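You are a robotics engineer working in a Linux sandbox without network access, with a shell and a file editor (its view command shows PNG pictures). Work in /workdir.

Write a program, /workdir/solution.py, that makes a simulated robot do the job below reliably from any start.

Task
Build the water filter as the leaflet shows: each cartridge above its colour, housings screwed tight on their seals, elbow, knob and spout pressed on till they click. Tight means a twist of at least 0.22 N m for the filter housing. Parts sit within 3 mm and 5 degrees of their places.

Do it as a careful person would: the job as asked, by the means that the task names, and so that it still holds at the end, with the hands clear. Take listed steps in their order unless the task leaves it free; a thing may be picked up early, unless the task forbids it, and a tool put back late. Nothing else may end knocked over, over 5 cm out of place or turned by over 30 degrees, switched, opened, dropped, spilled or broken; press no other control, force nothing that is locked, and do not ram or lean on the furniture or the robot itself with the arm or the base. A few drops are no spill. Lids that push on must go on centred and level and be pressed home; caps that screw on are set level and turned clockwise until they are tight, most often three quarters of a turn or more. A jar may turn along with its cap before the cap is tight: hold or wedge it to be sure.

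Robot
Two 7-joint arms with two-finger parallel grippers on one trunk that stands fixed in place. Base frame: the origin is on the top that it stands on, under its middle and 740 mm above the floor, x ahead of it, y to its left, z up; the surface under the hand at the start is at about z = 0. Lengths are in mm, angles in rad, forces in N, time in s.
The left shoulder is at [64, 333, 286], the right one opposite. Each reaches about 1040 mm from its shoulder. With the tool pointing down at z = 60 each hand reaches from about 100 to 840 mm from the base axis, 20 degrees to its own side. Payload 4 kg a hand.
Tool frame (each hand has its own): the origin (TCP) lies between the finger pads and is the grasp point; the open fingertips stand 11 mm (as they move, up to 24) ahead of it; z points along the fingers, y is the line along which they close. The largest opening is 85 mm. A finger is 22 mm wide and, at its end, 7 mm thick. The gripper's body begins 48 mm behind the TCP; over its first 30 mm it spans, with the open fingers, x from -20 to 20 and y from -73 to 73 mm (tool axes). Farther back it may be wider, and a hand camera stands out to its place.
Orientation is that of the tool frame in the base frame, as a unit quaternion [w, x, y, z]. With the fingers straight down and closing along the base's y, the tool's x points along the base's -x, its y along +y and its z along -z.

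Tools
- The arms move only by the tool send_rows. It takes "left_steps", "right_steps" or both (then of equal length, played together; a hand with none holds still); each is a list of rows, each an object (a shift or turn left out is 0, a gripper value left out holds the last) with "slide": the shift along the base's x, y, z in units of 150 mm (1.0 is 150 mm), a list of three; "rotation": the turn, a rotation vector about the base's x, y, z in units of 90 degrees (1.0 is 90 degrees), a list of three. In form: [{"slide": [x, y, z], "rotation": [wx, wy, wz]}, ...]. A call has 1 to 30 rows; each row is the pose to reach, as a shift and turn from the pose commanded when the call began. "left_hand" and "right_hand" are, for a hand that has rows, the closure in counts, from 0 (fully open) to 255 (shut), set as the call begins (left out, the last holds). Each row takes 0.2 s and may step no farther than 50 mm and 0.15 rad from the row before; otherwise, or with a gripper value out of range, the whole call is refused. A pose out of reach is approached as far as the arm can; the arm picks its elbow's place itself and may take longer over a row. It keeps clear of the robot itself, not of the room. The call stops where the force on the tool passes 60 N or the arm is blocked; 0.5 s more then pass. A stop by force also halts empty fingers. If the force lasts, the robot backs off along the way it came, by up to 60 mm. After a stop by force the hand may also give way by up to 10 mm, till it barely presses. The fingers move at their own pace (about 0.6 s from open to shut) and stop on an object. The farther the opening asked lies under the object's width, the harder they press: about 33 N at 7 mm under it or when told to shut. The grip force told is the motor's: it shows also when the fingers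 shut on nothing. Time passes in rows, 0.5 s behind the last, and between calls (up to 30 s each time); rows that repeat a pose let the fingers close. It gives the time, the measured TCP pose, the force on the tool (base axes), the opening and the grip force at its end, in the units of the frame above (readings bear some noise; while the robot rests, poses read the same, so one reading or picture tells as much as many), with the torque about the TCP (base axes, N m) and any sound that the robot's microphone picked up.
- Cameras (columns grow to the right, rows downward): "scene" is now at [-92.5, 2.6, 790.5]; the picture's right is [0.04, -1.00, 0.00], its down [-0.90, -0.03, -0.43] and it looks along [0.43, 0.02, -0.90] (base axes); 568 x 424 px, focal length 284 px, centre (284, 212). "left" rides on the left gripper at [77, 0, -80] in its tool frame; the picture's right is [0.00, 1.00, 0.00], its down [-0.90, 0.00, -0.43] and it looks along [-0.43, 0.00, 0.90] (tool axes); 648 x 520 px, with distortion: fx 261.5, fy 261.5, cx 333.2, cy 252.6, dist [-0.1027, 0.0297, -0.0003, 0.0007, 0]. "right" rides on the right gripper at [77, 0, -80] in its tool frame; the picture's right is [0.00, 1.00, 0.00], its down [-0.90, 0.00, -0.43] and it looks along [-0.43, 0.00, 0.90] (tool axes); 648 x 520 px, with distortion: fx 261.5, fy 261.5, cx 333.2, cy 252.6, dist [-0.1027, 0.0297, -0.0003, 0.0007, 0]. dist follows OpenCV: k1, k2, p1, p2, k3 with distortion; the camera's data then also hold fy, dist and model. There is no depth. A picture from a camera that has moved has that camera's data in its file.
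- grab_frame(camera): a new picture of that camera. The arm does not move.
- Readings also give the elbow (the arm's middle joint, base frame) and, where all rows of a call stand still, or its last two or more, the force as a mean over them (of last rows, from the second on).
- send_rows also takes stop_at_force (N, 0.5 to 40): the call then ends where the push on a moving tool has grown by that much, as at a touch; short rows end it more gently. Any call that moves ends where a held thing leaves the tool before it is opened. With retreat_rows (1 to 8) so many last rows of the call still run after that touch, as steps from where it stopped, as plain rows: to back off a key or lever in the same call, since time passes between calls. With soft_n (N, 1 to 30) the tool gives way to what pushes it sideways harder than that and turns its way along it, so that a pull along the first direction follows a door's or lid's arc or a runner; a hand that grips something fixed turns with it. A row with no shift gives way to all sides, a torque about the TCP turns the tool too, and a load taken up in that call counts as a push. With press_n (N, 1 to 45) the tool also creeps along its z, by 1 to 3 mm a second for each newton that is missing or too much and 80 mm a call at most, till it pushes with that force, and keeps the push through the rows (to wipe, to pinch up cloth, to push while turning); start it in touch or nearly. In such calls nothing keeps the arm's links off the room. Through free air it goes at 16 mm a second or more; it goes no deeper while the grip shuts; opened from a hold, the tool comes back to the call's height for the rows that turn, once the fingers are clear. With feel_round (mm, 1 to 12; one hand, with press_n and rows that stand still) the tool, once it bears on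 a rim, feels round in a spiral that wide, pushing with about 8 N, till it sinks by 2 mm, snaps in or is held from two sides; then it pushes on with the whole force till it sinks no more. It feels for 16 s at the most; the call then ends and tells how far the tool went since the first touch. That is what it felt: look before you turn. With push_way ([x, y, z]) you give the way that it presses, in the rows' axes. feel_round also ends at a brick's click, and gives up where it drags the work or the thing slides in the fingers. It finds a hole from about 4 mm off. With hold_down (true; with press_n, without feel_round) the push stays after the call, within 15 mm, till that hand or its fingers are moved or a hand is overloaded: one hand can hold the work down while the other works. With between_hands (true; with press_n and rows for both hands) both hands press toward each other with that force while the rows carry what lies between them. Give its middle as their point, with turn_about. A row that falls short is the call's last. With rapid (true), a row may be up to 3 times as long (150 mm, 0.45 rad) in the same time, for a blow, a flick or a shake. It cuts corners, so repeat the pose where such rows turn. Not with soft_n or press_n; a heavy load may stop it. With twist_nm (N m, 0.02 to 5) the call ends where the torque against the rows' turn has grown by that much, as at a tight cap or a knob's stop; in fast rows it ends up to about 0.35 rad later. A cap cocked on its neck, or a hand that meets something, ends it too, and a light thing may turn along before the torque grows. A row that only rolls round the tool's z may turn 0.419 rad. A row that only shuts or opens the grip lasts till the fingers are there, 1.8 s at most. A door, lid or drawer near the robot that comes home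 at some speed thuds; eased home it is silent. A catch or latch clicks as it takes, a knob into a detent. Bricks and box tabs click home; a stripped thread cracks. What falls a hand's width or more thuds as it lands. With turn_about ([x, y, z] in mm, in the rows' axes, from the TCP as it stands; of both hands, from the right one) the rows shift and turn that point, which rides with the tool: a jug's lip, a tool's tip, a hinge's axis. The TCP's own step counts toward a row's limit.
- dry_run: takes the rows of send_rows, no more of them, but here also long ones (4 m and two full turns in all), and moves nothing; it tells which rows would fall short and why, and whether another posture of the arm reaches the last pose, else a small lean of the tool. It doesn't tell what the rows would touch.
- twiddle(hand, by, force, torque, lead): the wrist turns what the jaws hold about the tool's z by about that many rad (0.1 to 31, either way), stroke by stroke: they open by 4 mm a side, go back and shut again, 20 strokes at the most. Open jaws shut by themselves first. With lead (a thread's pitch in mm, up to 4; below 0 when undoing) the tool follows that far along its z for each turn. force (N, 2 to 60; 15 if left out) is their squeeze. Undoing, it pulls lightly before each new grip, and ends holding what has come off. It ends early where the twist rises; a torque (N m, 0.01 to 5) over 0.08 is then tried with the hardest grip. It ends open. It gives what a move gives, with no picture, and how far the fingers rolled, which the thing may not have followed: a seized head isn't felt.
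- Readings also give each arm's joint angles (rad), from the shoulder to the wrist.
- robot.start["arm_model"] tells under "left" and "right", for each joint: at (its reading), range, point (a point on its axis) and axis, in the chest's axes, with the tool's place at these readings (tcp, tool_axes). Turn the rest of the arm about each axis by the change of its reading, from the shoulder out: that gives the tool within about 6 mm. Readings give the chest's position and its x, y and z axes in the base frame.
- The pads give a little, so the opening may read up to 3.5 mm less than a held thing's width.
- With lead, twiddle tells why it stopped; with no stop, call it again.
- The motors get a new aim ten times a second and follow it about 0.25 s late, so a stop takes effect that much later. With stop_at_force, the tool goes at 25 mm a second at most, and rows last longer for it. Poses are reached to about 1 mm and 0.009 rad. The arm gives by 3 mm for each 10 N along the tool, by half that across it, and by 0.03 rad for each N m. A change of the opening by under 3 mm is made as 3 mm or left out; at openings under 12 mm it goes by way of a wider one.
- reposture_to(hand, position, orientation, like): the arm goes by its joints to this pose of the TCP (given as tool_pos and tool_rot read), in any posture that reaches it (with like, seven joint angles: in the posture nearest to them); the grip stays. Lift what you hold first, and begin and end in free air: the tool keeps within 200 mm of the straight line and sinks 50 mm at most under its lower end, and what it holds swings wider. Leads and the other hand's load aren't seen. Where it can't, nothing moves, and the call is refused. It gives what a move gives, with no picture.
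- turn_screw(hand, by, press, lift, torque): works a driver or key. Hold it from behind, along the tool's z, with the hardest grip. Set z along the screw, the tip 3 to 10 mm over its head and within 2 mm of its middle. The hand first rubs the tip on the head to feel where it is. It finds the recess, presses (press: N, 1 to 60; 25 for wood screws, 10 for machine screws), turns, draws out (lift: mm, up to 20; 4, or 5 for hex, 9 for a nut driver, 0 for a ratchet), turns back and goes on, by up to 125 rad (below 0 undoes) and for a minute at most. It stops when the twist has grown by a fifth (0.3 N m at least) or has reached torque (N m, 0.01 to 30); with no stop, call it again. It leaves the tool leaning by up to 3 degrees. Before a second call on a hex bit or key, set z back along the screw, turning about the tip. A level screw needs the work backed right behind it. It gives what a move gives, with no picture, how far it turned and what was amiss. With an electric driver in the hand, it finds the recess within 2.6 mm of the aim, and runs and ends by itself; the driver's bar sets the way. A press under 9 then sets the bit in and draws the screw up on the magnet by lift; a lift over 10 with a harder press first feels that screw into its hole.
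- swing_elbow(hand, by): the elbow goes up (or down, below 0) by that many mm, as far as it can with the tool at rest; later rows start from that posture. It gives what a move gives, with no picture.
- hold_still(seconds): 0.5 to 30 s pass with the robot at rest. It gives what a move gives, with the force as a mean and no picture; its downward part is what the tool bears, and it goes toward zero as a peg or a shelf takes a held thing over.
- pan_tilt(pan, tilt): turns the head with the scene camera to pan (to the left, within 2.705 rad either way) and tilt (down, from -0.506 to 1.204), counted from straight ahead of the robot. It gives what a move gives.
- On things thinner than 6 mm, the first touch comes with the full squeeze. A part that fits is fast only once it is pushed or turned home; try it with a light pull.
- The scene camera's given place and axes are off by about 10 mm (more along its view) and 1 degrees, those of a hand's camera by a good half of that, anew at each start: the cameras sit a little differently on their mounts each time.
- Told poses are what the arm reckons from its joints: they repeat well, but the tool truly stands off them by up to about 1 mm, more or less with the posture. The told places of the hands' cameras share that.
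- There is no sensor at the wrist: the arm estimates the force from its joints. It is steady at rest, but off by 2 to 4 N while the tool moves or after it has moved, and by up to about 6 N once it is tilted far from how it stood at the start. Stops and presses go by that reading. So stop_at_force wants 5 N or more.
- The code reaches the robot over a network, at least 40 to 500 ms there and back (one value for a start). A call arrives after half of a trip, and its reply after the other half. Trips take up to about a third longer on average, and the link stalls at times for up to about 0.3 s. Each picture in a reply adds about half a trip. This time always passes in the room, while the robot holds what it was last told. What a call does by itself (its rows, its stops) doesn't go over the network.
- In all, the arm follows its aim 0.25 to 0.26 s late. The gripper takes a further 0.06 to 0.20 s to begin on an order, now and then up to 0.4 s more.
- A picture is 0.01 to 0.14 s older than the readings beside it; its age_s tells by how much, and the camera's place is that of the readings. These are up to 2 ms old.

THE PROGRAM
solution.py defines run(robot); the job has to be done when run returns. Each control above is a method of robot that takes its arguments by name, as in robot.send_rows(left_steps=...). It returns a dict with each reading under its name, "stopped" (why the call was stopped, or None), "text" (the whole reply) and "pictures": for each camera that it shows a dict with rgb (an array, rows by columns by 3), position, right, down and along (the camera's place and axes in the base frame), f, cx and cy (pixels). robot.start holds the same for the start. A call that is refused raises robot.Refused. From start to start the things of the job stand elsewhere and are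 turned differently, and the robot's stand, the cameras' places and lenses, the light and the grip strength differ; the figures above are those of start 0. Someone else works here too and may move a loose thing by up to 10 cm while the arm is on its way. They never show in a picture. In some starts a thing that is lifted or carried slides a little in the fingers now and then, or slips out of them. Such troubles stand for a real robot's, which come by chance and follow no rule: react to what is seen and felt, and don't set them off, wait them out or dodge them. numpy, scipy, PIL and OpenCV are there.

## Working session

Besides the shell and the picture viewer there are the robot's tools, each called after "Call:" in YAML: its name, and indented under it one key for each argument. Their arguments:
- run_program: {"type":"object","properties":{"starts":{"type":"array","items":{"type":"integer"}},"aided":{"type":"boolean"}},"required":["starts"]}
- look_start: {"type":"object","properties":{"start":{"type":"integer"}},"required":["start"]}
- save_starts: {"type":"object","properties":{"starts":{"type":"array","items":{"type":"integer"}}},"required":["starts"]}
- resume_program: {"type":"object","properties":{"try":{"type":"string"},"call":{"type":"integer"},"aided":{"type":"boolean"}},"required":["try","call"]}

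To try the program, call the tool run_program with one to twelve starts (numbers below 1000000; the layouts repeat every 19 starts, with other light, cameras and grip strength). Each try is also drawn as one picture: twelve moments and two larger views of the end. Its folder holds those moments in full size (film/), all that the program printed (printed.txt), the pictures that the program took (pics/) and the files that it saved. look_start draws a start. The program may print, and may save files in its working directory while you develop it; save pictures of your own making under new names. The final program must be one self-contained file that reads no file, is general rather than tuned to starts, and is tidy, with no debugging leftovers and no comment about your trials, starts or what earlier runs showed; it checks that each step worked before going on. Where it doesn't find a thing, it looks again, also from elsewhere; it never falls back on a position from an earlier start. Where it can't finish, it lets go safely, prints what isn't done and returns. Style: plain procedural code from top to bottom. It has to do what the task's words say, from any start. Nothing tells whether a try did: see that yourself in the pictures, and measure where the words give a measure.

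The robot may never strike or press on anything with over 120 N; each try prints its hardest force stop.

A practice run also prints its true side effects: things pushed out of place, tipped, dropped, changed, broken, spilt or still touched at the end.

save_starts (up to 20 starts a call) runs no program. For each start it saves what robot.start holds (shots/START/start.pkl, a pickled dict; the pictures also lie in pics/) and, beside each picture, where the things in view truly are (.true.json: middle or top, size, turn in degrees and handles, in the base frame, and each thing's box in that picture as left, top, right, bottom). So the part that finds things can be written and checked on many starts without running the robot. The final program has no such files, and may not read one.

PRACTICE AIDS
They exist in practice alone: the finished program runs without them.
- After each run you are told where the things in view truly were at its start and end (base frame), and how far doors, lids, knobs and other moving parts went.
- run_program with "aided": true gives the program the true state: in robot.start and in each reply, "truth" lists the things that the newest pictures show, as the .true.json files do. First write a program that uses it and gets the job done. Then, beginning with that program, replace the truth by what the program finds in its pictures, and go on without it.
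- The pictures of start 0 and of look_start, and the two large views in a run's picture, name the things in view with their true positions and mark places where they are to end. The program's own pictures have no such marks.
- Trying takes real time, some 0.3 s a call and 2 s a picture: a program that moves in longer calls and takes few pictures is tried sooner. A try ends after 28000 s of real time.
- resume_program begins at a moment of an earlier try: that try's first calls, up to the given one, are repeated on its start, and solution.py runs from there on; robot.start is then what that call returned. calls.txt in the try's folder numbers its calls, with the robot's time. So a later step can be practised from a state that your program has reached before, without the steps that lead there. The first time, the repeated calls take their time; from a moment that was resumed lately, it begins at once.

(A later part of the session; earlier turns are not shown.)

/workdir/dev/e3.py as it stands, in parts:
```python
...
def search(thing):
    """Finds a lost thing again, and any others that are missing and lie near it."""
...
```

```bash
cd /workdir/runs; for s in 3 11 15 10 12; do echo == $s; sed -n '/move seal/,$p' 046_start$s/dbg.txt | grep -v "guess\|confirm" | head -$([ $s = 3 ] && echo 8 || echo 17) | cut -c1-165; done
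```

```text
== 3
 119 p119  220.9 move seal left (1, 0, 180, 0) open 18.0 last True cost 10.7
 135 p131  246.1   send_rows left {'left_hand': 255} p [288.8, 391.6, 39.1] F [-0.1, -2.4, 3.8] w 7.2   
 136 p136  246.1 looks seal 0.64 at 262.8,392.0,17.3 tilt 6.9 yaw -0.7 | err 0.8,0.0,-2.7 true tilt 3 yaw -93.0
 138 p138  248.9 held 4 prior seal 0.65 at 262.9,392.1,67.9 tilt 0.3 yaw -1.1 | err 0.9,0.1,-3.1 true tilt 3 yaw -93.0
 138 p138  248.9 SLID seal 0.93 at 263.1,390.7,73.5 tilt 7.5 yaw -0.4 | err 1.1,-1.3,2.5 true tilt 3 yaw -93.0
 138 p138  248.9 SETBACK the seal cannot be put down as it is held
 140 p140  252.0 held 0 prior seal 0.93 at 262.4,390.4,108.1 tilt 7.6 yaw -0.4 | err 0.4,-0.6,3.1 true tilt 3 yaw -93.0
 140 p140  252.0 SETBACK the seal cannot be put down as it is held
== 11
 163 p163  295.7 move seal left (0, 0, 0, 0) open 18.0 last True cost 5.3
 174 p170  312.6   send_rows left {'left_hand': 255} p [225.8, 92.9, 40.2] F [-2.6, -0.9, -1.9] w 7.3   
 175 p175  312.6 looks seal 0.90 at 246.0,81.4,20.4 tilt 4.4 yaw 0.4 | err -1.0,0.4,0.4 true tilt 4 yaw -91.0
 177 p177  315.3 held 0 prior seal 0.82 at 245.6,82.3,67.5 tilt 0.6 yaw 0.8 | err -0.4,1.3,-2.5 true tilt 4 yaw -91.0
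 180 p180  319.2 held 0 prior seal 1.00 at 365.4,195.2,89.1 tilt 0.2 yaw 30.0 | err -0.6,0.2,-1.9 true tilt 3 yaw -62.0
 183 p183  322.4 held 0 prior seal 0.94 at 364.4,195.7,66.3 tilt 0.3 yaw 29.9 | err -0.6,0.7,-1.7 true tilt 4 yaw -62.0
 191 p191  334.0 flat [17 17] [-1.36 -1.26 -1.08] [0.02 0.15 0.2 ] seal 0.00 at 364.7,195.3,36.5 tilt 0.0 yaw 30.0 | err 0.7,-0.7,-0.5 true tilt 0 yaw -67.0
 192 p192  334.0 seated seal 0.97 at 363.9,196.5,35.9 tilt 0.1 yaw 30.6 | err -0.1,0.5,-1.1 true tilt 0 yaw -67.0
 192 p192  334.0 move seal left (0, 0, 180, 0) open 18.0 last True cost 5.8
 203 p199  351.2   send_rows left {'left_hand': 255} p [268.6, 155.6, 40.1] F [-0.6, 0.1, -0.9] w 7.3   
 204 p204  351.2 looks seal 0.57 at 249.3,167.1,17.8 tilt 8.7 yaw -1.3 | err 0.3,-0.9,-2.2 true tilt 5 yaw -96.0
 206 p206  353.9 held 2 prior seal 0.63 at 248.6,166.9,67.2 tilt 0.6 yaw -0.4 | err 0.6,-1.1,-2.8 true tilt 5 yaw -96.0
 206 p206  353.9 SLID seal 0.98 at 247.9,167.4,70.7 tilt 8.5 yaw -0.2 | err -0.1,-0.6,0.7 true tilt 5 yaw -96.0
 206 p206  353.9 SETBACK the seal cannot be put down as it is held
 208 p208  356.5 held 0 prior seal 0.96 at 248.0,167.2,105.7 tilt 8.5 yaw -0.2 | err -0.0,0.2,0.7 true tilt 5 yaw -96.0
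 208 p208  356.5 SETBACK the seal cannot be put down as it is held
 210 p210  358.7 held 0 prior seal 0.97 at 247.8,167.6,141.1 tilt 8.5 yaw -0.2 | err -0.2,-0.4,1.1 true tilt 5 yaw -96.0
== 15
 162 p162  305.4 move seal left (0, 0, 180, 0) open 18.0 last True cost 5.4
 174 p170  324.4   send_rows left {'left_hand': 255} p [269.1, 46.9, 40.2] F [1.1, -1.9, -0.2] w 7.2   
 175 p175  324.4 looks seal 0.93 at 245.6,45.5,19.9 tilt 2.0 yaw 3.3 | err -0.4,0.5,0.9 true tilt 1 yaw -92.0
 177 p177  327.2 held 0 prior seal 1.00 at 246.8,45.5,67.8 tilt 0.3 yaw 3.0 | err 0.8,0.5,-1.2 true tilt 1 yaw -92.0
 180 p180  331.0 held 0 prior seal 0.98 at 364.1,145.1,89.6 tilt 0.1 yaw 30.2 | err 0.1,1.1,-1.4 true tilt 1 yaw -65.0
 183 p183  334.2 held 0 prior seal 0.93 at 365.1,146.3,66.0 tilt 0.3 yaw 30.1 | err 0.1,1.3,-1.0 true tilt 1 yaw -65.0
 191 p191  346.3 flat [17 14] [-1.05 -1.   -0.94] [0.14 0.32 0.35] seal 0.00 at 364.8,145.4,36.5 tilt 0.0 yaw 29.8 | err -1.2,0.4,-0.5 true tilt 0 yaw -67.0
 192 p192  346.3 seated seal 1.00 at 365.2,146.3,36.1 tilt 0.0 yaw 29.0 | err -0.8,1.3,-0.9 true tilt 0 yaw -67.0
 192 p192  346.3 move seal left (0, 0, 180, 0) open 18.0 last True cost 5.1
 204 p200  365.8   send_rows left {'left_hand': 255} p [269.4, 118.0, 40.3] F [0.3, 0.1, 1.3] w 7.2   
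 205 p205  365.8 looks seal 0.56 at 250.4,130.0,18.2 tilt 9.9 yaw -2.8 | err 0.4,0.0,-1.8 true tilt 6 yaw -93.0
 207 p207  368.7 held 2 prior seal 0.61 at 250.3,130.4,67.6 tilt 0.4 yaw -1.7 | err 0.3,-0.6,-2.4 true tilt 6 yaw -93.0
 207 p207  368.7 SLID seal 0.95 at 249.6,131.3,70.9 tilt 8.9 yaw -1.8 | err -0.4,0.3,0.9 true tilt 6 yaw -93.0
 207 p207  368.7 SETBACK the seal cannot be put down as it is held
 209 p209  371.3 held 0 prior seal 0.98 at 249.2,130.6,105.2 tilt 8.9 yaw -1.9 | err 0.2,0.6,0.2 true tilt 6 yaw -93.0
 209 p209  371.3 SETBACK the seal cannot be put down as it is held
 211 p211  373.7 held 0 prior seal 0.99 at 249.5,131.2,140.4 tilt 8.9 yaw -1.8 | err 0.5,0.2,0.4 true tilt 6 yaw -93.0
== 10
 136 p136  257.5 move seal right (0, 0, 0, 0) open 18.0 last True cost 6.0
 155 p151  291.0   send_rows right {'right_hand': 255} p [175.3, 221.1, 39.9] F [0.5, 1.3, 4.0] w 7.2   
 156 p156  291.0 looks seal 0.73 at 195.2,209.5,17.9 tilt 4.5 yaw 0.6 | err -0.8,0.5,-3.1 true tilt 5 yaw -91.0
 158 p158  294.0 held 1 prior seal 0.67 at 195.2,209.6,66.5 tilt 0.1 yaw 0.7 | err -0.8,0.6,-4.5 true tilt 5 yaw -91.0
 162 p162  300.1 held 1 prior seal 0.65 at 314.9,295.5,88.6 tilt 0.2 yaw -29.7 | err -0.1,1.5,-4.4 true tilt 5 yaw -122.0
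 165 p165  303.7 held 2 prior seal 0.66 at 313.4,296.4,66.9 tilt 0.2 yaw -30.2 | err -0.6,1.4,-4.1 true tilt 5 yaw -122.0
 165 p165  303.7 SLID seal 0.96 at 313.8,296.0,70.4 tilt 9.2 yaw -30.3 | err -0.2,1.0,-0.6 true tilt 5 yaw -122.0
 173 p173  317.4 flat [17 14] [-0.83 -0.24 -0.05] [-0.89 -0.11  0.37] seal 0.00 at 314.1,295.4,36.5 tilt 0.0 yaw -30.0 | err -0.9,1.4,-9.5 true tilt 20 yaw -130.0
 180 p180  330.0 flat [17 17] [-0.87 -0.25 -0.05] [-1.34 -0.92 -0.63] seal 0.00 at 314.1,295.4,36.5 tilt 0.0 yaw -30.0 | err -1.9,3.4,-10.5 true tilt 23 yaw -133.0
 187 p180  344.9   send_rows right {'stop_at_force': 10} p [314.6, 296.0, 74.2] F [-0.1, 0.7, 3.1] w 46.4  stopped in row 16 (right hand): the force on the tool chan
 189 p189  346.9 flat [17 17] [-0.57 -0.34 -0.17] [-0.2   0.53  0.58] seal 0.00 at 314.1,295.4,36.5 tilt 0.0 yaw -30.0 | err -1.9,2.4,-11.5 true tilt 18 yaw -132.0
 194 p189  358.1   send_rows right {'stop_at_force': 10} p [312.9, 295.7, 67.5] F [-1.6, 1.1, 1.4] w 46.4  stopped in row 16 (right hand): the force on the tool chan
 196 p196  360.2 flat [17 17] [-0.98 -0.45 -0.15] [-0.74  0.43  0.61] seal 0.00 at 314.1,295.4,36.5 tilt 0.0 yaw -30.0 | err -2.9,2.4,-10.5 true tilt 23 yaw -133.0
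 203 p196  375.4   send_rows right {'stop_at_force': 10} p [314.4, 296.9, 69.0] F [0.7, 4.0, 3.8] w 46.4  stopped in row 16 (right hand): the force on the tool chang
 205 p205  377.3 flat [17 17] [-1.06 -0.78 -0.64] [-1.24 -0.89 -0.43] seal 0.00 at 314.1,295.4,36.5 tilt 0.0 yaw -30.0 | err -1.9,4.4,-11.5 true tilt 25 yaw -132.0
 211 p205  390.5 SETBACK the seal does not lie flat round its neck
 241 p241  435.3 refound seal 1.00 at 316.9,291.9,47.6 tilt 24.8 yaw -64.7 | err 0.9,0.9,-0.4 true tilt 25 yaw -132.0
== 12
 109 p109  195.8 move seal left (1, 0, 180, 0) open 18.0 last True cost 10.4
 120 p116  212.0   send_rows left {'left_hand': 255} p [271.7, 244.5, 39.0] F [-1.5, -0.3, 1.9] w 7.1   
 121 p121  212.0 looks seal 0.46 at 249.0,257.7,17.4 tilt 6.0 yaw 0.3 | err 1.0,-0.3,-3.6 true tilt 4 yaw -98.0
 123 p123  214.7 held 2 prior seal 0.64 at 248.9,257.7,66.8 tilt 0.2 yaw 0.6 | err 0.9,0.7,-4.2 true tilt 4 yaw -98.0
 127 p127  219.9 held 1 prior seal 0.68 at 365.0,345.1,89.5 tilt 0.2 yaw 60.0 | err 0.0,0.1,-3.5 true tilt 5 yaw -39.0
 130 p130  223.2 held 4 prior seal 0.66 at 365.1,345.5,66.3 tilt 0.1 yaw 59.9 | err 0.1,0.5,-4.7 true tilt 5 yaw -39.0
 130 p130  223.2 SLID seal 0.89 at 366.8,344.4,73.1 tilt 7.1 yaw 61.0 | err 1.8,-0.6,2.1 true tilt 5 yaw -39.0
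 138 p138  236.7 flat [17 13] [-0.03  0.26  0.34] [-1.57 -1.24  0.14] seal 0.00 at 365.2,345.4,36.5 tilt 0.0 yaw 59.9 | err -0.8,-8.6,-11.5 true tilt 24 yaw -49.0
 144 p144  247.8 flat [17 17] [-1.28 -0.05  0.14] [-1.52 -1.3  -1.11] seal 0.00 at 365.2,345.4,36.5 tilt 0.0 yaw 59.9 | err -2.8,-2.6,-10.5 true tilt 23 yaw -42.0
 151 p144  260.6   send_rows left {'stop_at_force': 10} p [364.9, 345.4, 74.8] F [-1.4, -0.7, 2.4] w 46.0  stopped in row 15 (left hand): the force on the tool chang
 153 p153  262.5 flat [17 17] [-1.72 -1.36 -1.16] [-1.12 -0.97 -0.71] seal 0.00 at 365.2,345.4,36.5 tilt 0.0 yaw 59.9 | err -2.8,-2.6,-10.5 true tilt 22 yaw -41.0
 160 p160  274.6 flat [17 17] [-1.32 -1.15  0.13] [-1.46 -1.28 -0.73] seal 0.00 at 365.2,345.4,36.5 tilt 0.0 yaw 59.9 | err -1.8,-2.6,-10.5 true tilt 24 yaw -42.0
 167 p160  288.5   send_rows left {'stop_at_force': 10} p [364.2, 346.3, 74.1] F [-3.1, 0.6, -0.5] w 46.5  stopped in row 15 (left hand): the force on the tool chang
 169 p169  290.4 flat [17 17] [-1.62 -1.42 -1.26] [-1.18 -1.08 -0.95] seal 0.00 at 365.2,345.4,36.5 tilt 0.0 yaw 59.9 | err -1.8,-2.6,-10.5 true tilt 22 yaw -43.0
 175 p169  302.7 SETBACK the seal does not lie flat round its neck
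 202 p202  338.8 refound seal 1.00 at 366.0,347.9,45.3 tilt 19.7 yaw 45.1 | err 0.0,0.9,-0.7 true tilt 21 yaw -44.0
 202 p202  338.8 move seal left (1, 0, 180, 0) open 18.0 last True cost 10.7
```

```bash
cd /workdir/runs; for s in 13 9; do echo == $s; sed -n '/move seal/,/move white/p' 046_start$s/dbg.txt | grep "move\|SLID\|flat\|SETB\|refound\|looks\|seated" | sed 's/\[[^]]*\]//g' | head -$([ $s = 13 ] && echo 46 || echo 24) | cut -c11-150; done; echo; for s in 8 14 17 18 6; do grep -h "move seal\|looks seal\|SLID seal\|flat" 046_start$s/dbg.txt | sed 's/\[[^]]*\]//g' | awk '/move/{printf "\n'$s' %s%s ",$7,$9} /looks/{printf "looks %s true %s; ",$10,$(NF-2)} /SLID/{printf "SLID %s; ",$10} /flat/{printf "flat true %s; ",$(NF-2)}'; done
```

```text
== 13
 251.0 move seal left (0, 0, 180, 0) open 18.0 last True cost 5.4
 266.1 looks seal 0.97 at 207.5,98.6,20.3 tilt 4.8 yaw 3.5 | err 0.5,0.6,0.3 true tilt 7 yaw -91.0
 287.0 flat    seal 0.00 at 315.7,196.0,36.5 tilt 0.0 yaw 90.0 | err 0.7,1.0,-0.5 true tilt 0 yaw -5.0
 287.0 seated seal 0.96 at 315.3,195.5,35.8 tilt 0.1 yaw 89.1 | err 0.3,0.5,-1.2 true tilt 0 yaw -5.0
 287.0 move seal right (0, 0, 180, 0) open 18.0 last True cost 5.8
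 315.1 looks seal 0.88 at 207.3,183.7,19.0 tilt 2.7 yaw 0.4 | err 0.3,0.7,0.0 true tilt 3 yaw -91.0
 333.5 flat    seal 0.00 at 315.0,110.9,36.5 tilt 0.0 yaw -29.9 | err 3.0,3.9,-10.5 true tilt 23 yaw -121.0
 341.9 flat    seal 0.00 at 315.0,110.9,36.5 tilt 0.0 yaw -29.9 | err 3.0,3.9,-10.5 true tilt 23 yaw -124.0
 355.9 flat    seal 0.00 at 315.0,110.9,36.5 tilt 0.0 yaw -29.9 | err 4.0,3.9,-10.5 true tilt 24 yaw -123.0
 366.8 flat    seal 0.00 at 315.0,110.9,36.5 tilt 0.0 yaw -29.9 | err 5.0,4.9,-11.5 true tilt 25 yaw -121.0
 381.0 flat    seal 0.00 at 315.0,110.9,36.5 tilt 0.0 yaw -29.9 | err 5.0,4.9,-11.5 true tilt 25 yaw -121.0
 391.4 SETBACK the seal does not lie flat round its neck
 431.8 refound seal 1.00 at 312.1,105.6,46.2 tilt 24.7 yaw -139.7 | err 0.1,-0.4,-0.8 true tilt 24 yaw -124.0
 431.8 move seal left (0, 0, 0, 0) open 18.0 last True cost 5.3
 461.9 looks seal 0.86 at 209.8,12.4,18.4 tilt 1.0 yaw -0.2 | err -0.2,-0.6,-0.6 true tilt 0 yaw -90.0
 482.9 flat    seal 0.00 at 314.7,109.3,36.5 tilt 0.0 yaw -30.0 | err 6.7,7.3,-11.5 true tilt 25 yaw -129.0
 490.4 flat    seal 0.00 at 314.7,109.3,36.5 tilt 0.0 yaw -30.0 | err 6.7,7.3,-11.5 true tilt 23 yaw -129.0
 504.4 flat    seal 0.00 at 314.7,109.3,36.5 tilt 0.0 yaw -30.0 | err 6.7,7.3,-11.5 true tilt 24 yaw -129.0
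 514.4 flat    seal 0.00 at 314.7,109.3,36.5 tilt 0.0 yaw -30.0 | err 6.7,7.3,-11.5 true tilt 24 yaw -130.0
 528.2 flat    seal 0.00 at 314.7,109.3,36.5 tilt 0.0 yaw -30.0 | err 6.7,7.3,-11.5 true tilt 24 yaw -130.0
 538.3 SETBACK the seal does not lie flat round its neck
 569.1 refound seal 1.00 at 315.4,110.5,56.8 tilt 1.0 yaw 44.5 | err -0.6,-0.5,-1.2 true tilt 1 yaw -121.0
 569.1 move seal right (0, 0, 0, 0) open 18.0 last True cost 4.8
 608.3 looks seal 0.88 at 316.0,113.1,58.1 tilt 1.6 yaw 41.8 | err 0.0,1.1,0.1 true tilt 1 yaw -119.0
 626.1 flat    seal 0.00 at 314.8,109.4,36.5 tilt 0.0 yaw 60.0 | err 9.8,9.4,-11.5 true tilt 25 yaw -134.0
 633.8 flat    seal 0.00 at 314.8,109.4,36.5 tilt 0.0 yaw 60.0 | err 8.8,9.4,-11.5 true tilt 23 yaw -133.0
 647.9 flat    seal 0.00 at 314.8,109.4,36.5 tilt 0.0 yaw 60.0 | err 8.8,8.4,-11.5 true tilt 25 yaw -133.0
 658.1 flat    seal 0.00 at 314.8,109.4,36.5 tilt 0.0 yaw 60.0 | err 8.8,8.4,-11.5 true tilt 23 yaw -133.0
 670.2 flat    seal 0.00 at 314.8,109.4,36.5 tilt 0.0 yaw 60.0 | err 8.8,8.4,-11.5 true tilt 23 yaw -133.0
 686.2 SETBACK the seal does not lie flat round its neck
 741.4 refound seal 1.00 at 314.2,109.1,56.8 tilt 0.4 yaw 165.4 | err 0.2,0.1,-1.2 true tilt 0 yaw -101.0
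 741.4 move seal left (0, 0, 0, 0) open 18.0 last True cost 5.6
 781.0 looks seal 0.85 at 314.6,110.3,57.3 tilt 1.5 yaw 166.2 | err -0.4,0.3,-0.7 true tilt 1 yaw -100.0
 801.5 flat    seal 0.00 at 315.1,108.0,36.5 tilt 0.0 yaw -149.9 | err 9.1,9.0,-11.5 true tilt 24 yaw -136.0
 808.9 flat    seal 0.00 at 315.1,108.0,36.5 tilt 0.0 yaw -149.9 | err 9.1,8.0,-11.5 true tilt 24 yaw -135.0
 821.4 flat    seal 0.00 at 315.1,108.0,36.5 tilt 0.0 yaw -149.9 | err 10.1,8.0,-11.5 true tilt 21 yaw -135.0
 836.7 flat    seal 0.00 at 315.1,108.0,36.5 tilt 0.0 yaw -149.9 | err 10.1,8.0,-11.5 true tilt 22 yaw -135.0
 850.2 flat    seal 0.00 at 315.1,108.0,36.5 tilt 0.0 yaw -149.9 | err 10.1,8.0,-11.5 true tilt 23 yaw -135.0
 866.5 SETBACK the seal does not lie flat round its neck
 896.3 refound seal 1.00 at 313.6,108.0,56.8 tilt 1.0 yaw 119.9 | err -0.4,-1.0,-1.2 true tilt 1 yaw -57.0
 896.3 move seal left (0, 0, 0, 0) open 18.0 last True cost 5.4
 928.7 looks seal 0.87 at 314.7,109.5,56.9 tilt 1.2 yaw 121.3 | err -0.3,0.5,-1.1 true tilt 1 yaw -57.0
 945.7 flat    seal 0.00 at 314.0,109.3,36.5 tilt 0.0 yaw 120.1 | err 12.0,10.3,-10.5 true tilt 24 yaw -139.0
 968.5 flat    seal 0.00 at 314.0,109.3,36.5 tilt 0.0 yaw 120.1 | err 12.0,10.3,-10.5 true tilt 24 yaw -139.0
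 981.0 flat    seal 0.00 at 314.0,109.3,36.5 tilt 0.0 yaw 120.1 | err 12.0,10.3,-10.5 true tilt 24 yaw -139.0
1000.9 flat    seal 0.00 at 314.0,109.3,36.5 tilt 0.0 yaw 120.1 | err 12.0,11.3,-10.5 true tilt 24 yaw -140.0
== 9
 289.1 move seal left (0, 0, 0, 0) open 18.0 last True cost 5.4
 309.6 looks seal 0.82 at 257.3,78.4,19.5 tilt 1.0 yaw -1.1 | err 1.3,-0.6,0.5 true tilt 0 yaw -88.0
 329.8 flat    seal 0.00 at 365.7,145.0,36.5 tilt 0.0 yaw 30.1 | err 1.7,-1.0,-9.5 true tilt 20 yaw -53.0
 338.2 flat    seal 0.00 at 365.7,145.0,36.5 tilt 0.0 yaw 30.1 | err 2.7,-1.0,-8.5 true tilt 19 yaw -50.0
 353.2 flat    seal 0.00 at 365.7,145.0,36.5 tilt 0.0 yaw 30.1 | err 3.7,0.0,-0.5 true tilt 0 yaw -51.0
 365.5 flat    seal 0.00 at 365.7,145.0,36.5 tilt 0.0 yaw 30.1 | err 2.7,0.0,-0.5 true tilt 0 yaw -51.0
 381.8 flat    seal 0.00 at 365.7,145.0,36.5 tilt 0.0 yaw 30.1 | err 2.7,0.0,-0.5 true tilt 0 yaw -51.0
 394.2 SETBACK the seal does not lie flat round its neck
 432.9 refound seal 1.00 at 363.0,145.0,38.5 tilt 3.6 yaw -57.9 | err -0.0,-0.0,1.5 true tilt 0 yaw -51.0
 432.9 move seal left (0, 0, 180, 0) open 18.0 last True cost 5.3
 464.1 looks seal 0.84 at 251.3,-9.5,19.9 tilt 0.7 yaw -1.5 | err -0.7,-1.5,0.9 true tilt 0 yaw -93.0
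 484.2 flat    seal 0.00 at 363.8,59.5,36.5 tilt 0.0 yaw 30.4 | err -0.2,-0.5,-7.5 true tilt 13 yaw -61.0
 493.4 flat    seal 0.00 at 363.8,59.5,36.5 tilt 0.0 yaw 30.4 | err -0.2,-1.5,-0.5 true tilt 0 yaw -61.0
 493.4 seated seal 0.94 at 362.6,59.7,36.7 tilt 0.3 yaw 30.6 | err -1.4,-1.3,-0.3 true tilt 0 yaw -61.0
 493.4 move seal right (0, 0, 180, 0) open 18.0 last True cost 5.7
 525.7 looks seal 0.87 at 255.9,162.9,19.9 tilt 3.2 yaw -2.5 | err -0.1,-0.1,-0.1 true tilt 3 yaw -91.0
 546.5 flat    seal 0.00 at 364.1,-24.5,36.5 tilt 0.0 yaw -29.6 | err 0.1,-0.5,-7.5 true tilt 14 yaw -119.0
 555.3 flat    seal 0.00 at 364.1,-24.5,36.5 tilt 0.0 yaw -29.6 | err 0.1,0.5,-0.5 true tilt 0 yaw -119.0
 555.3 seated seal 0.98 at 364.6,-25.1,36.3 tilt 0.3 yaw -29.7 | err 0.6,-0.1,-0.7 true tilt 0 yaw -119.0
 555.3 move white cartridge left (0, 0, 0, 0) open 57.0 last True cost 1.6


8 (0,0, looks 2.6 true 2; flat true 15; flat true 0; 
8 (0,0, looks 2.6 true 2; flat true 12; flat true 0; 
8 (0,180, looks 3.7 true 4; flat true 13; flat true 0; 
14 (1,180, looks 3.4 true 3; flat true 12; flat true 0; 
14 (0,180, looks 1.6 true 0; flat true 20; flat true 16; flat true 13; flat true 0; 
14 (0,180, looks 6.2 true 6; flat true 0; 
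17 (1,180, looks 2.9 true 3; flat true 0; 
17 (0,0, looks 6.1 true 2; SLID 8.4; flat true 0; 
17 (0,180, looks 1.0 true 0; 
17 (0,180, looks 0.2 true 1; flat true 12; flat true 0; 
18 (0,0, looks 4.8 true 4; flat true 0; 
18 (0,180, looks 3.5 true 4; flat true 0; 
18 (0,180, looks 3.5 true 4; flat true 14; flat true 0; 
6 (0,0, looks 3.2 true 3; flat true 17; flat true 0; 
6 (0,180, looks 2.6 true 2; flat true 14; flat true 0; 
6 (0,0, looks 3.4 true 3; flat true 12; flat true 0; 
```

```bash
cd /workdir/runs; cat > ../dev/s1.py <<'E'
import sys,re,glob
rows=[]
for d in sorted(sum((glob.glob(a) for a in sys.argv[1:]),[])):
    cur=None
    for l in open(d+'/dbg.txt'):
        if ' move ' in l: cur=dict(d=d[-11:],fam=re.search(r'\((\d)',l)[1],hand=l.split()[5][0],slid='',flat=[],x='') if 'move seal' in l else None; rows+= [cur] if cur else []
        if not cur: continue
        m=re.search(r'err (\S+),(\S+),(\S+) true tilt (\d+)',l)
        if 'prior seal' in l and m and not cur['flat']: cur['h']=(m[1],m[2],-float(m[3]),m[4])
        if 'SLID' in l: cur['slid']='SLID'
        if 'VAR' in l: cur['x']=l[l.index('VAR'):].strip()[:60]
        if ' flat ' in l and m: cur['flat'].append(int(m[4])); cur.setdefault('off',(m[1],m[2]))
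for r in sorted([r for r in rows if r['flat'] and 'h' in r],key=lambda r:(r['d'][:3],r['x'][:5],r['h'][2])): print(r['d'],r['hand'],r['fam'],'xy',*r['h'][:2],'up',r['h'][2],'tilt',r['h'][3],r['slid'],r['x'],r['flat'],r['off'])
E
python ../dev/s1.py '042_start?' '046_start*'
```

```text
042_start7 r 0 xy -0.6 0.9 up -0.4 tilt 0   [15] ('0.1', '-0.3')
042_start4 r 0 xy -0.3 0.6 up -0.0 tilt 2   [0] ('-0.8', '-0.6')
042_start4 r 0 xy -0.0 0.5 up 0.4 tilt 1   [15] ('-0.8', '-0.9')
042_start3 l 0 xy 1.5 -0.6 up 0.5 tilt 0   [0] ('-0.1', '1.7')
042_start4 r 0 xy -0.5 -1.1 up 0.5 tilt 1   [0] ('0.4', '-0.6')
042_start5 r 0 xy -1.4 0.8 up 0.6 tilt 3   [13, 0] ('-0.2', '0.4')
042_start7 l 0 xy -0.9 2.2 up 0.7 tilt 1   [14, 0] ('-0.3', '0.4')
042_start5 r 0 xy 0.6 -1.0 up 0.8 tilt 1   [15, 13, 0] ('-0.1', '-0.3')
042_start5 r 0 xy 0.8 0.3 up 0.9 tilt 2   [0] ('-0.7', '0.4')
042_start3 l 0 xy -0.9 -0.1 up 1.0 tilt 0   [0] ('0.3', '-0.0')
042_start6 r 0 xy 0.3 -2.2 up 1.1 tilt 0   [13, 0] ('0.4', '-0.4')
042_start7 r 0 xy 0.0 -1.5 up 1.3 tilt 2   [13, 0] ('-0.2', '-0.6')
046_start17 r 0 xy -0.2 -0.9 up -0.7 tilt 7 SLID  [0] ('0.6', '-1.3')
046_start17 r 0 xy 0.7 -1.9 up -0.0 tilt 1   [12, 0] ('0.8', '-1.1')
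046_start9 l 0 xy -0.6 -0.2 up 0.8 tilt 0   [13, 0] ('-0.2', '-0.5')
046_start13 l 0 xy -0.3 -0.4 up 0.9 tilt 0   [25, 23, 24, 24, 24] ('6.7', '7.3')
046_start6 l 0 xy -1.2 -0.3 up 0.9 tilt 2   [17, 0] ('-1.2', '0.6')
046_start8 l 0 xy -1.1 0.4 up 0.9 tilt 2   [15, 0] ('0.1', '0.6')
046_start15 l 0 xy 0.1 1.3 up 1.0 tilt 1   [0] ('-1.2', '0.4')
046_start8 l 0 xy -1.6 0.7 up 1.2 tilt 2   [12, 0] ('-0.4', '0.8')
046_start9 l 0 xy -0.0 -0.1 up 1.3 tilt 0   [20, 19, 0, 0, 0] ('1.7', '-1.0')
046_start18 l 0 xy 1.2 0.0 up 1.5 tilt 4   [0] ('0.7', '0.5')
046_start14 r 0 xy -0.8 -1.0 up 1.6 tilt 1   [20, 16, 13, 0] ('-0.6', '-1.0')
046_start11 l 0 xy -0.6 0.7 up 1.7 tilt 4   [0] ('0.7', '-0.7')
046_start13 l 0 xy -1.7 1.1 up 2.0 tilt 1   [0] ('-0.9', '0.2')
046_start18 r 0 xy -0.9 -1.1 up 2.0 tilt 4   [14, 0] ('-0.3', '-0.1')
046_start6 l 0 xy -1.3 -0.3 up 2.0 tilt 3   [12, 0] ('-0.2', '0.0')
046_start13 r 0 xy 0.1 -0.4 up 2.1 tilt 3   [23, 23, 24, 25, 25] ('3.0', '3.9')
046_start6 l 0 xy 1.2 0.9 up 2.5 tilt 2   [14, 0] ('0.2', '0.5')
046_start18 l 0 xy -0.8 1.1 up 2.6 tilt 4   [0] ('0.0', '-0.5')
046_start13 r 0 xy 0.5 -0.9 up 2.7 tilt 2   [25, 23, 25, 23, 23] ('9.8', '9.4')
046_start14 l 1 xy 0.9 0.5 up 2.7 tilt 3   [12, 0] ('-0.0', '0.3')
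046_start8 r 0 xy -0.1 -0.9 up 2.8 tilt 4   [13, 0] ('-0.1', '-0.2')
046_start9 r 0 xy -0.2 -0.7 up 3.0 tilt 3   [14, 0] ('0.1', '-0.5')
046_start17 l 1 xy 0.5 0.2 up 3.2 tilt 4   [0] ('1.1', '-0.5')
046_start13 l 0 xy 0.9 -0.8 up 3.3 tilt 1   [24, 24, 21, 22, 23] ('9.1', '9.0')
046_start13 l 0 xy 1.0 0.9 up 3.4 tilt 7   [0] ('0.7', '1.0')
046_start13 l 0 xy -1.3 0.1 up 3.5 tilt 2   [24, 24, 24, 24, 24] ('12.0', '10.3')
046_start14 r 0 xy 0.9 -1.1 up 3.5 tilt 5   [0] ('-1.8', '-1.4')
046_start10 r 0 xy -0.6 1.4 up 4.1 tilt 5 SLID  [20, 23, 18, 23, 25] ('-0.9', '1.4')
046_start12 l 1 xy 0.1 0.5 up 4.7 tilt 5 SLID  [24, 23, 22, 24, 22] ('-0.8', '-8.6')
```

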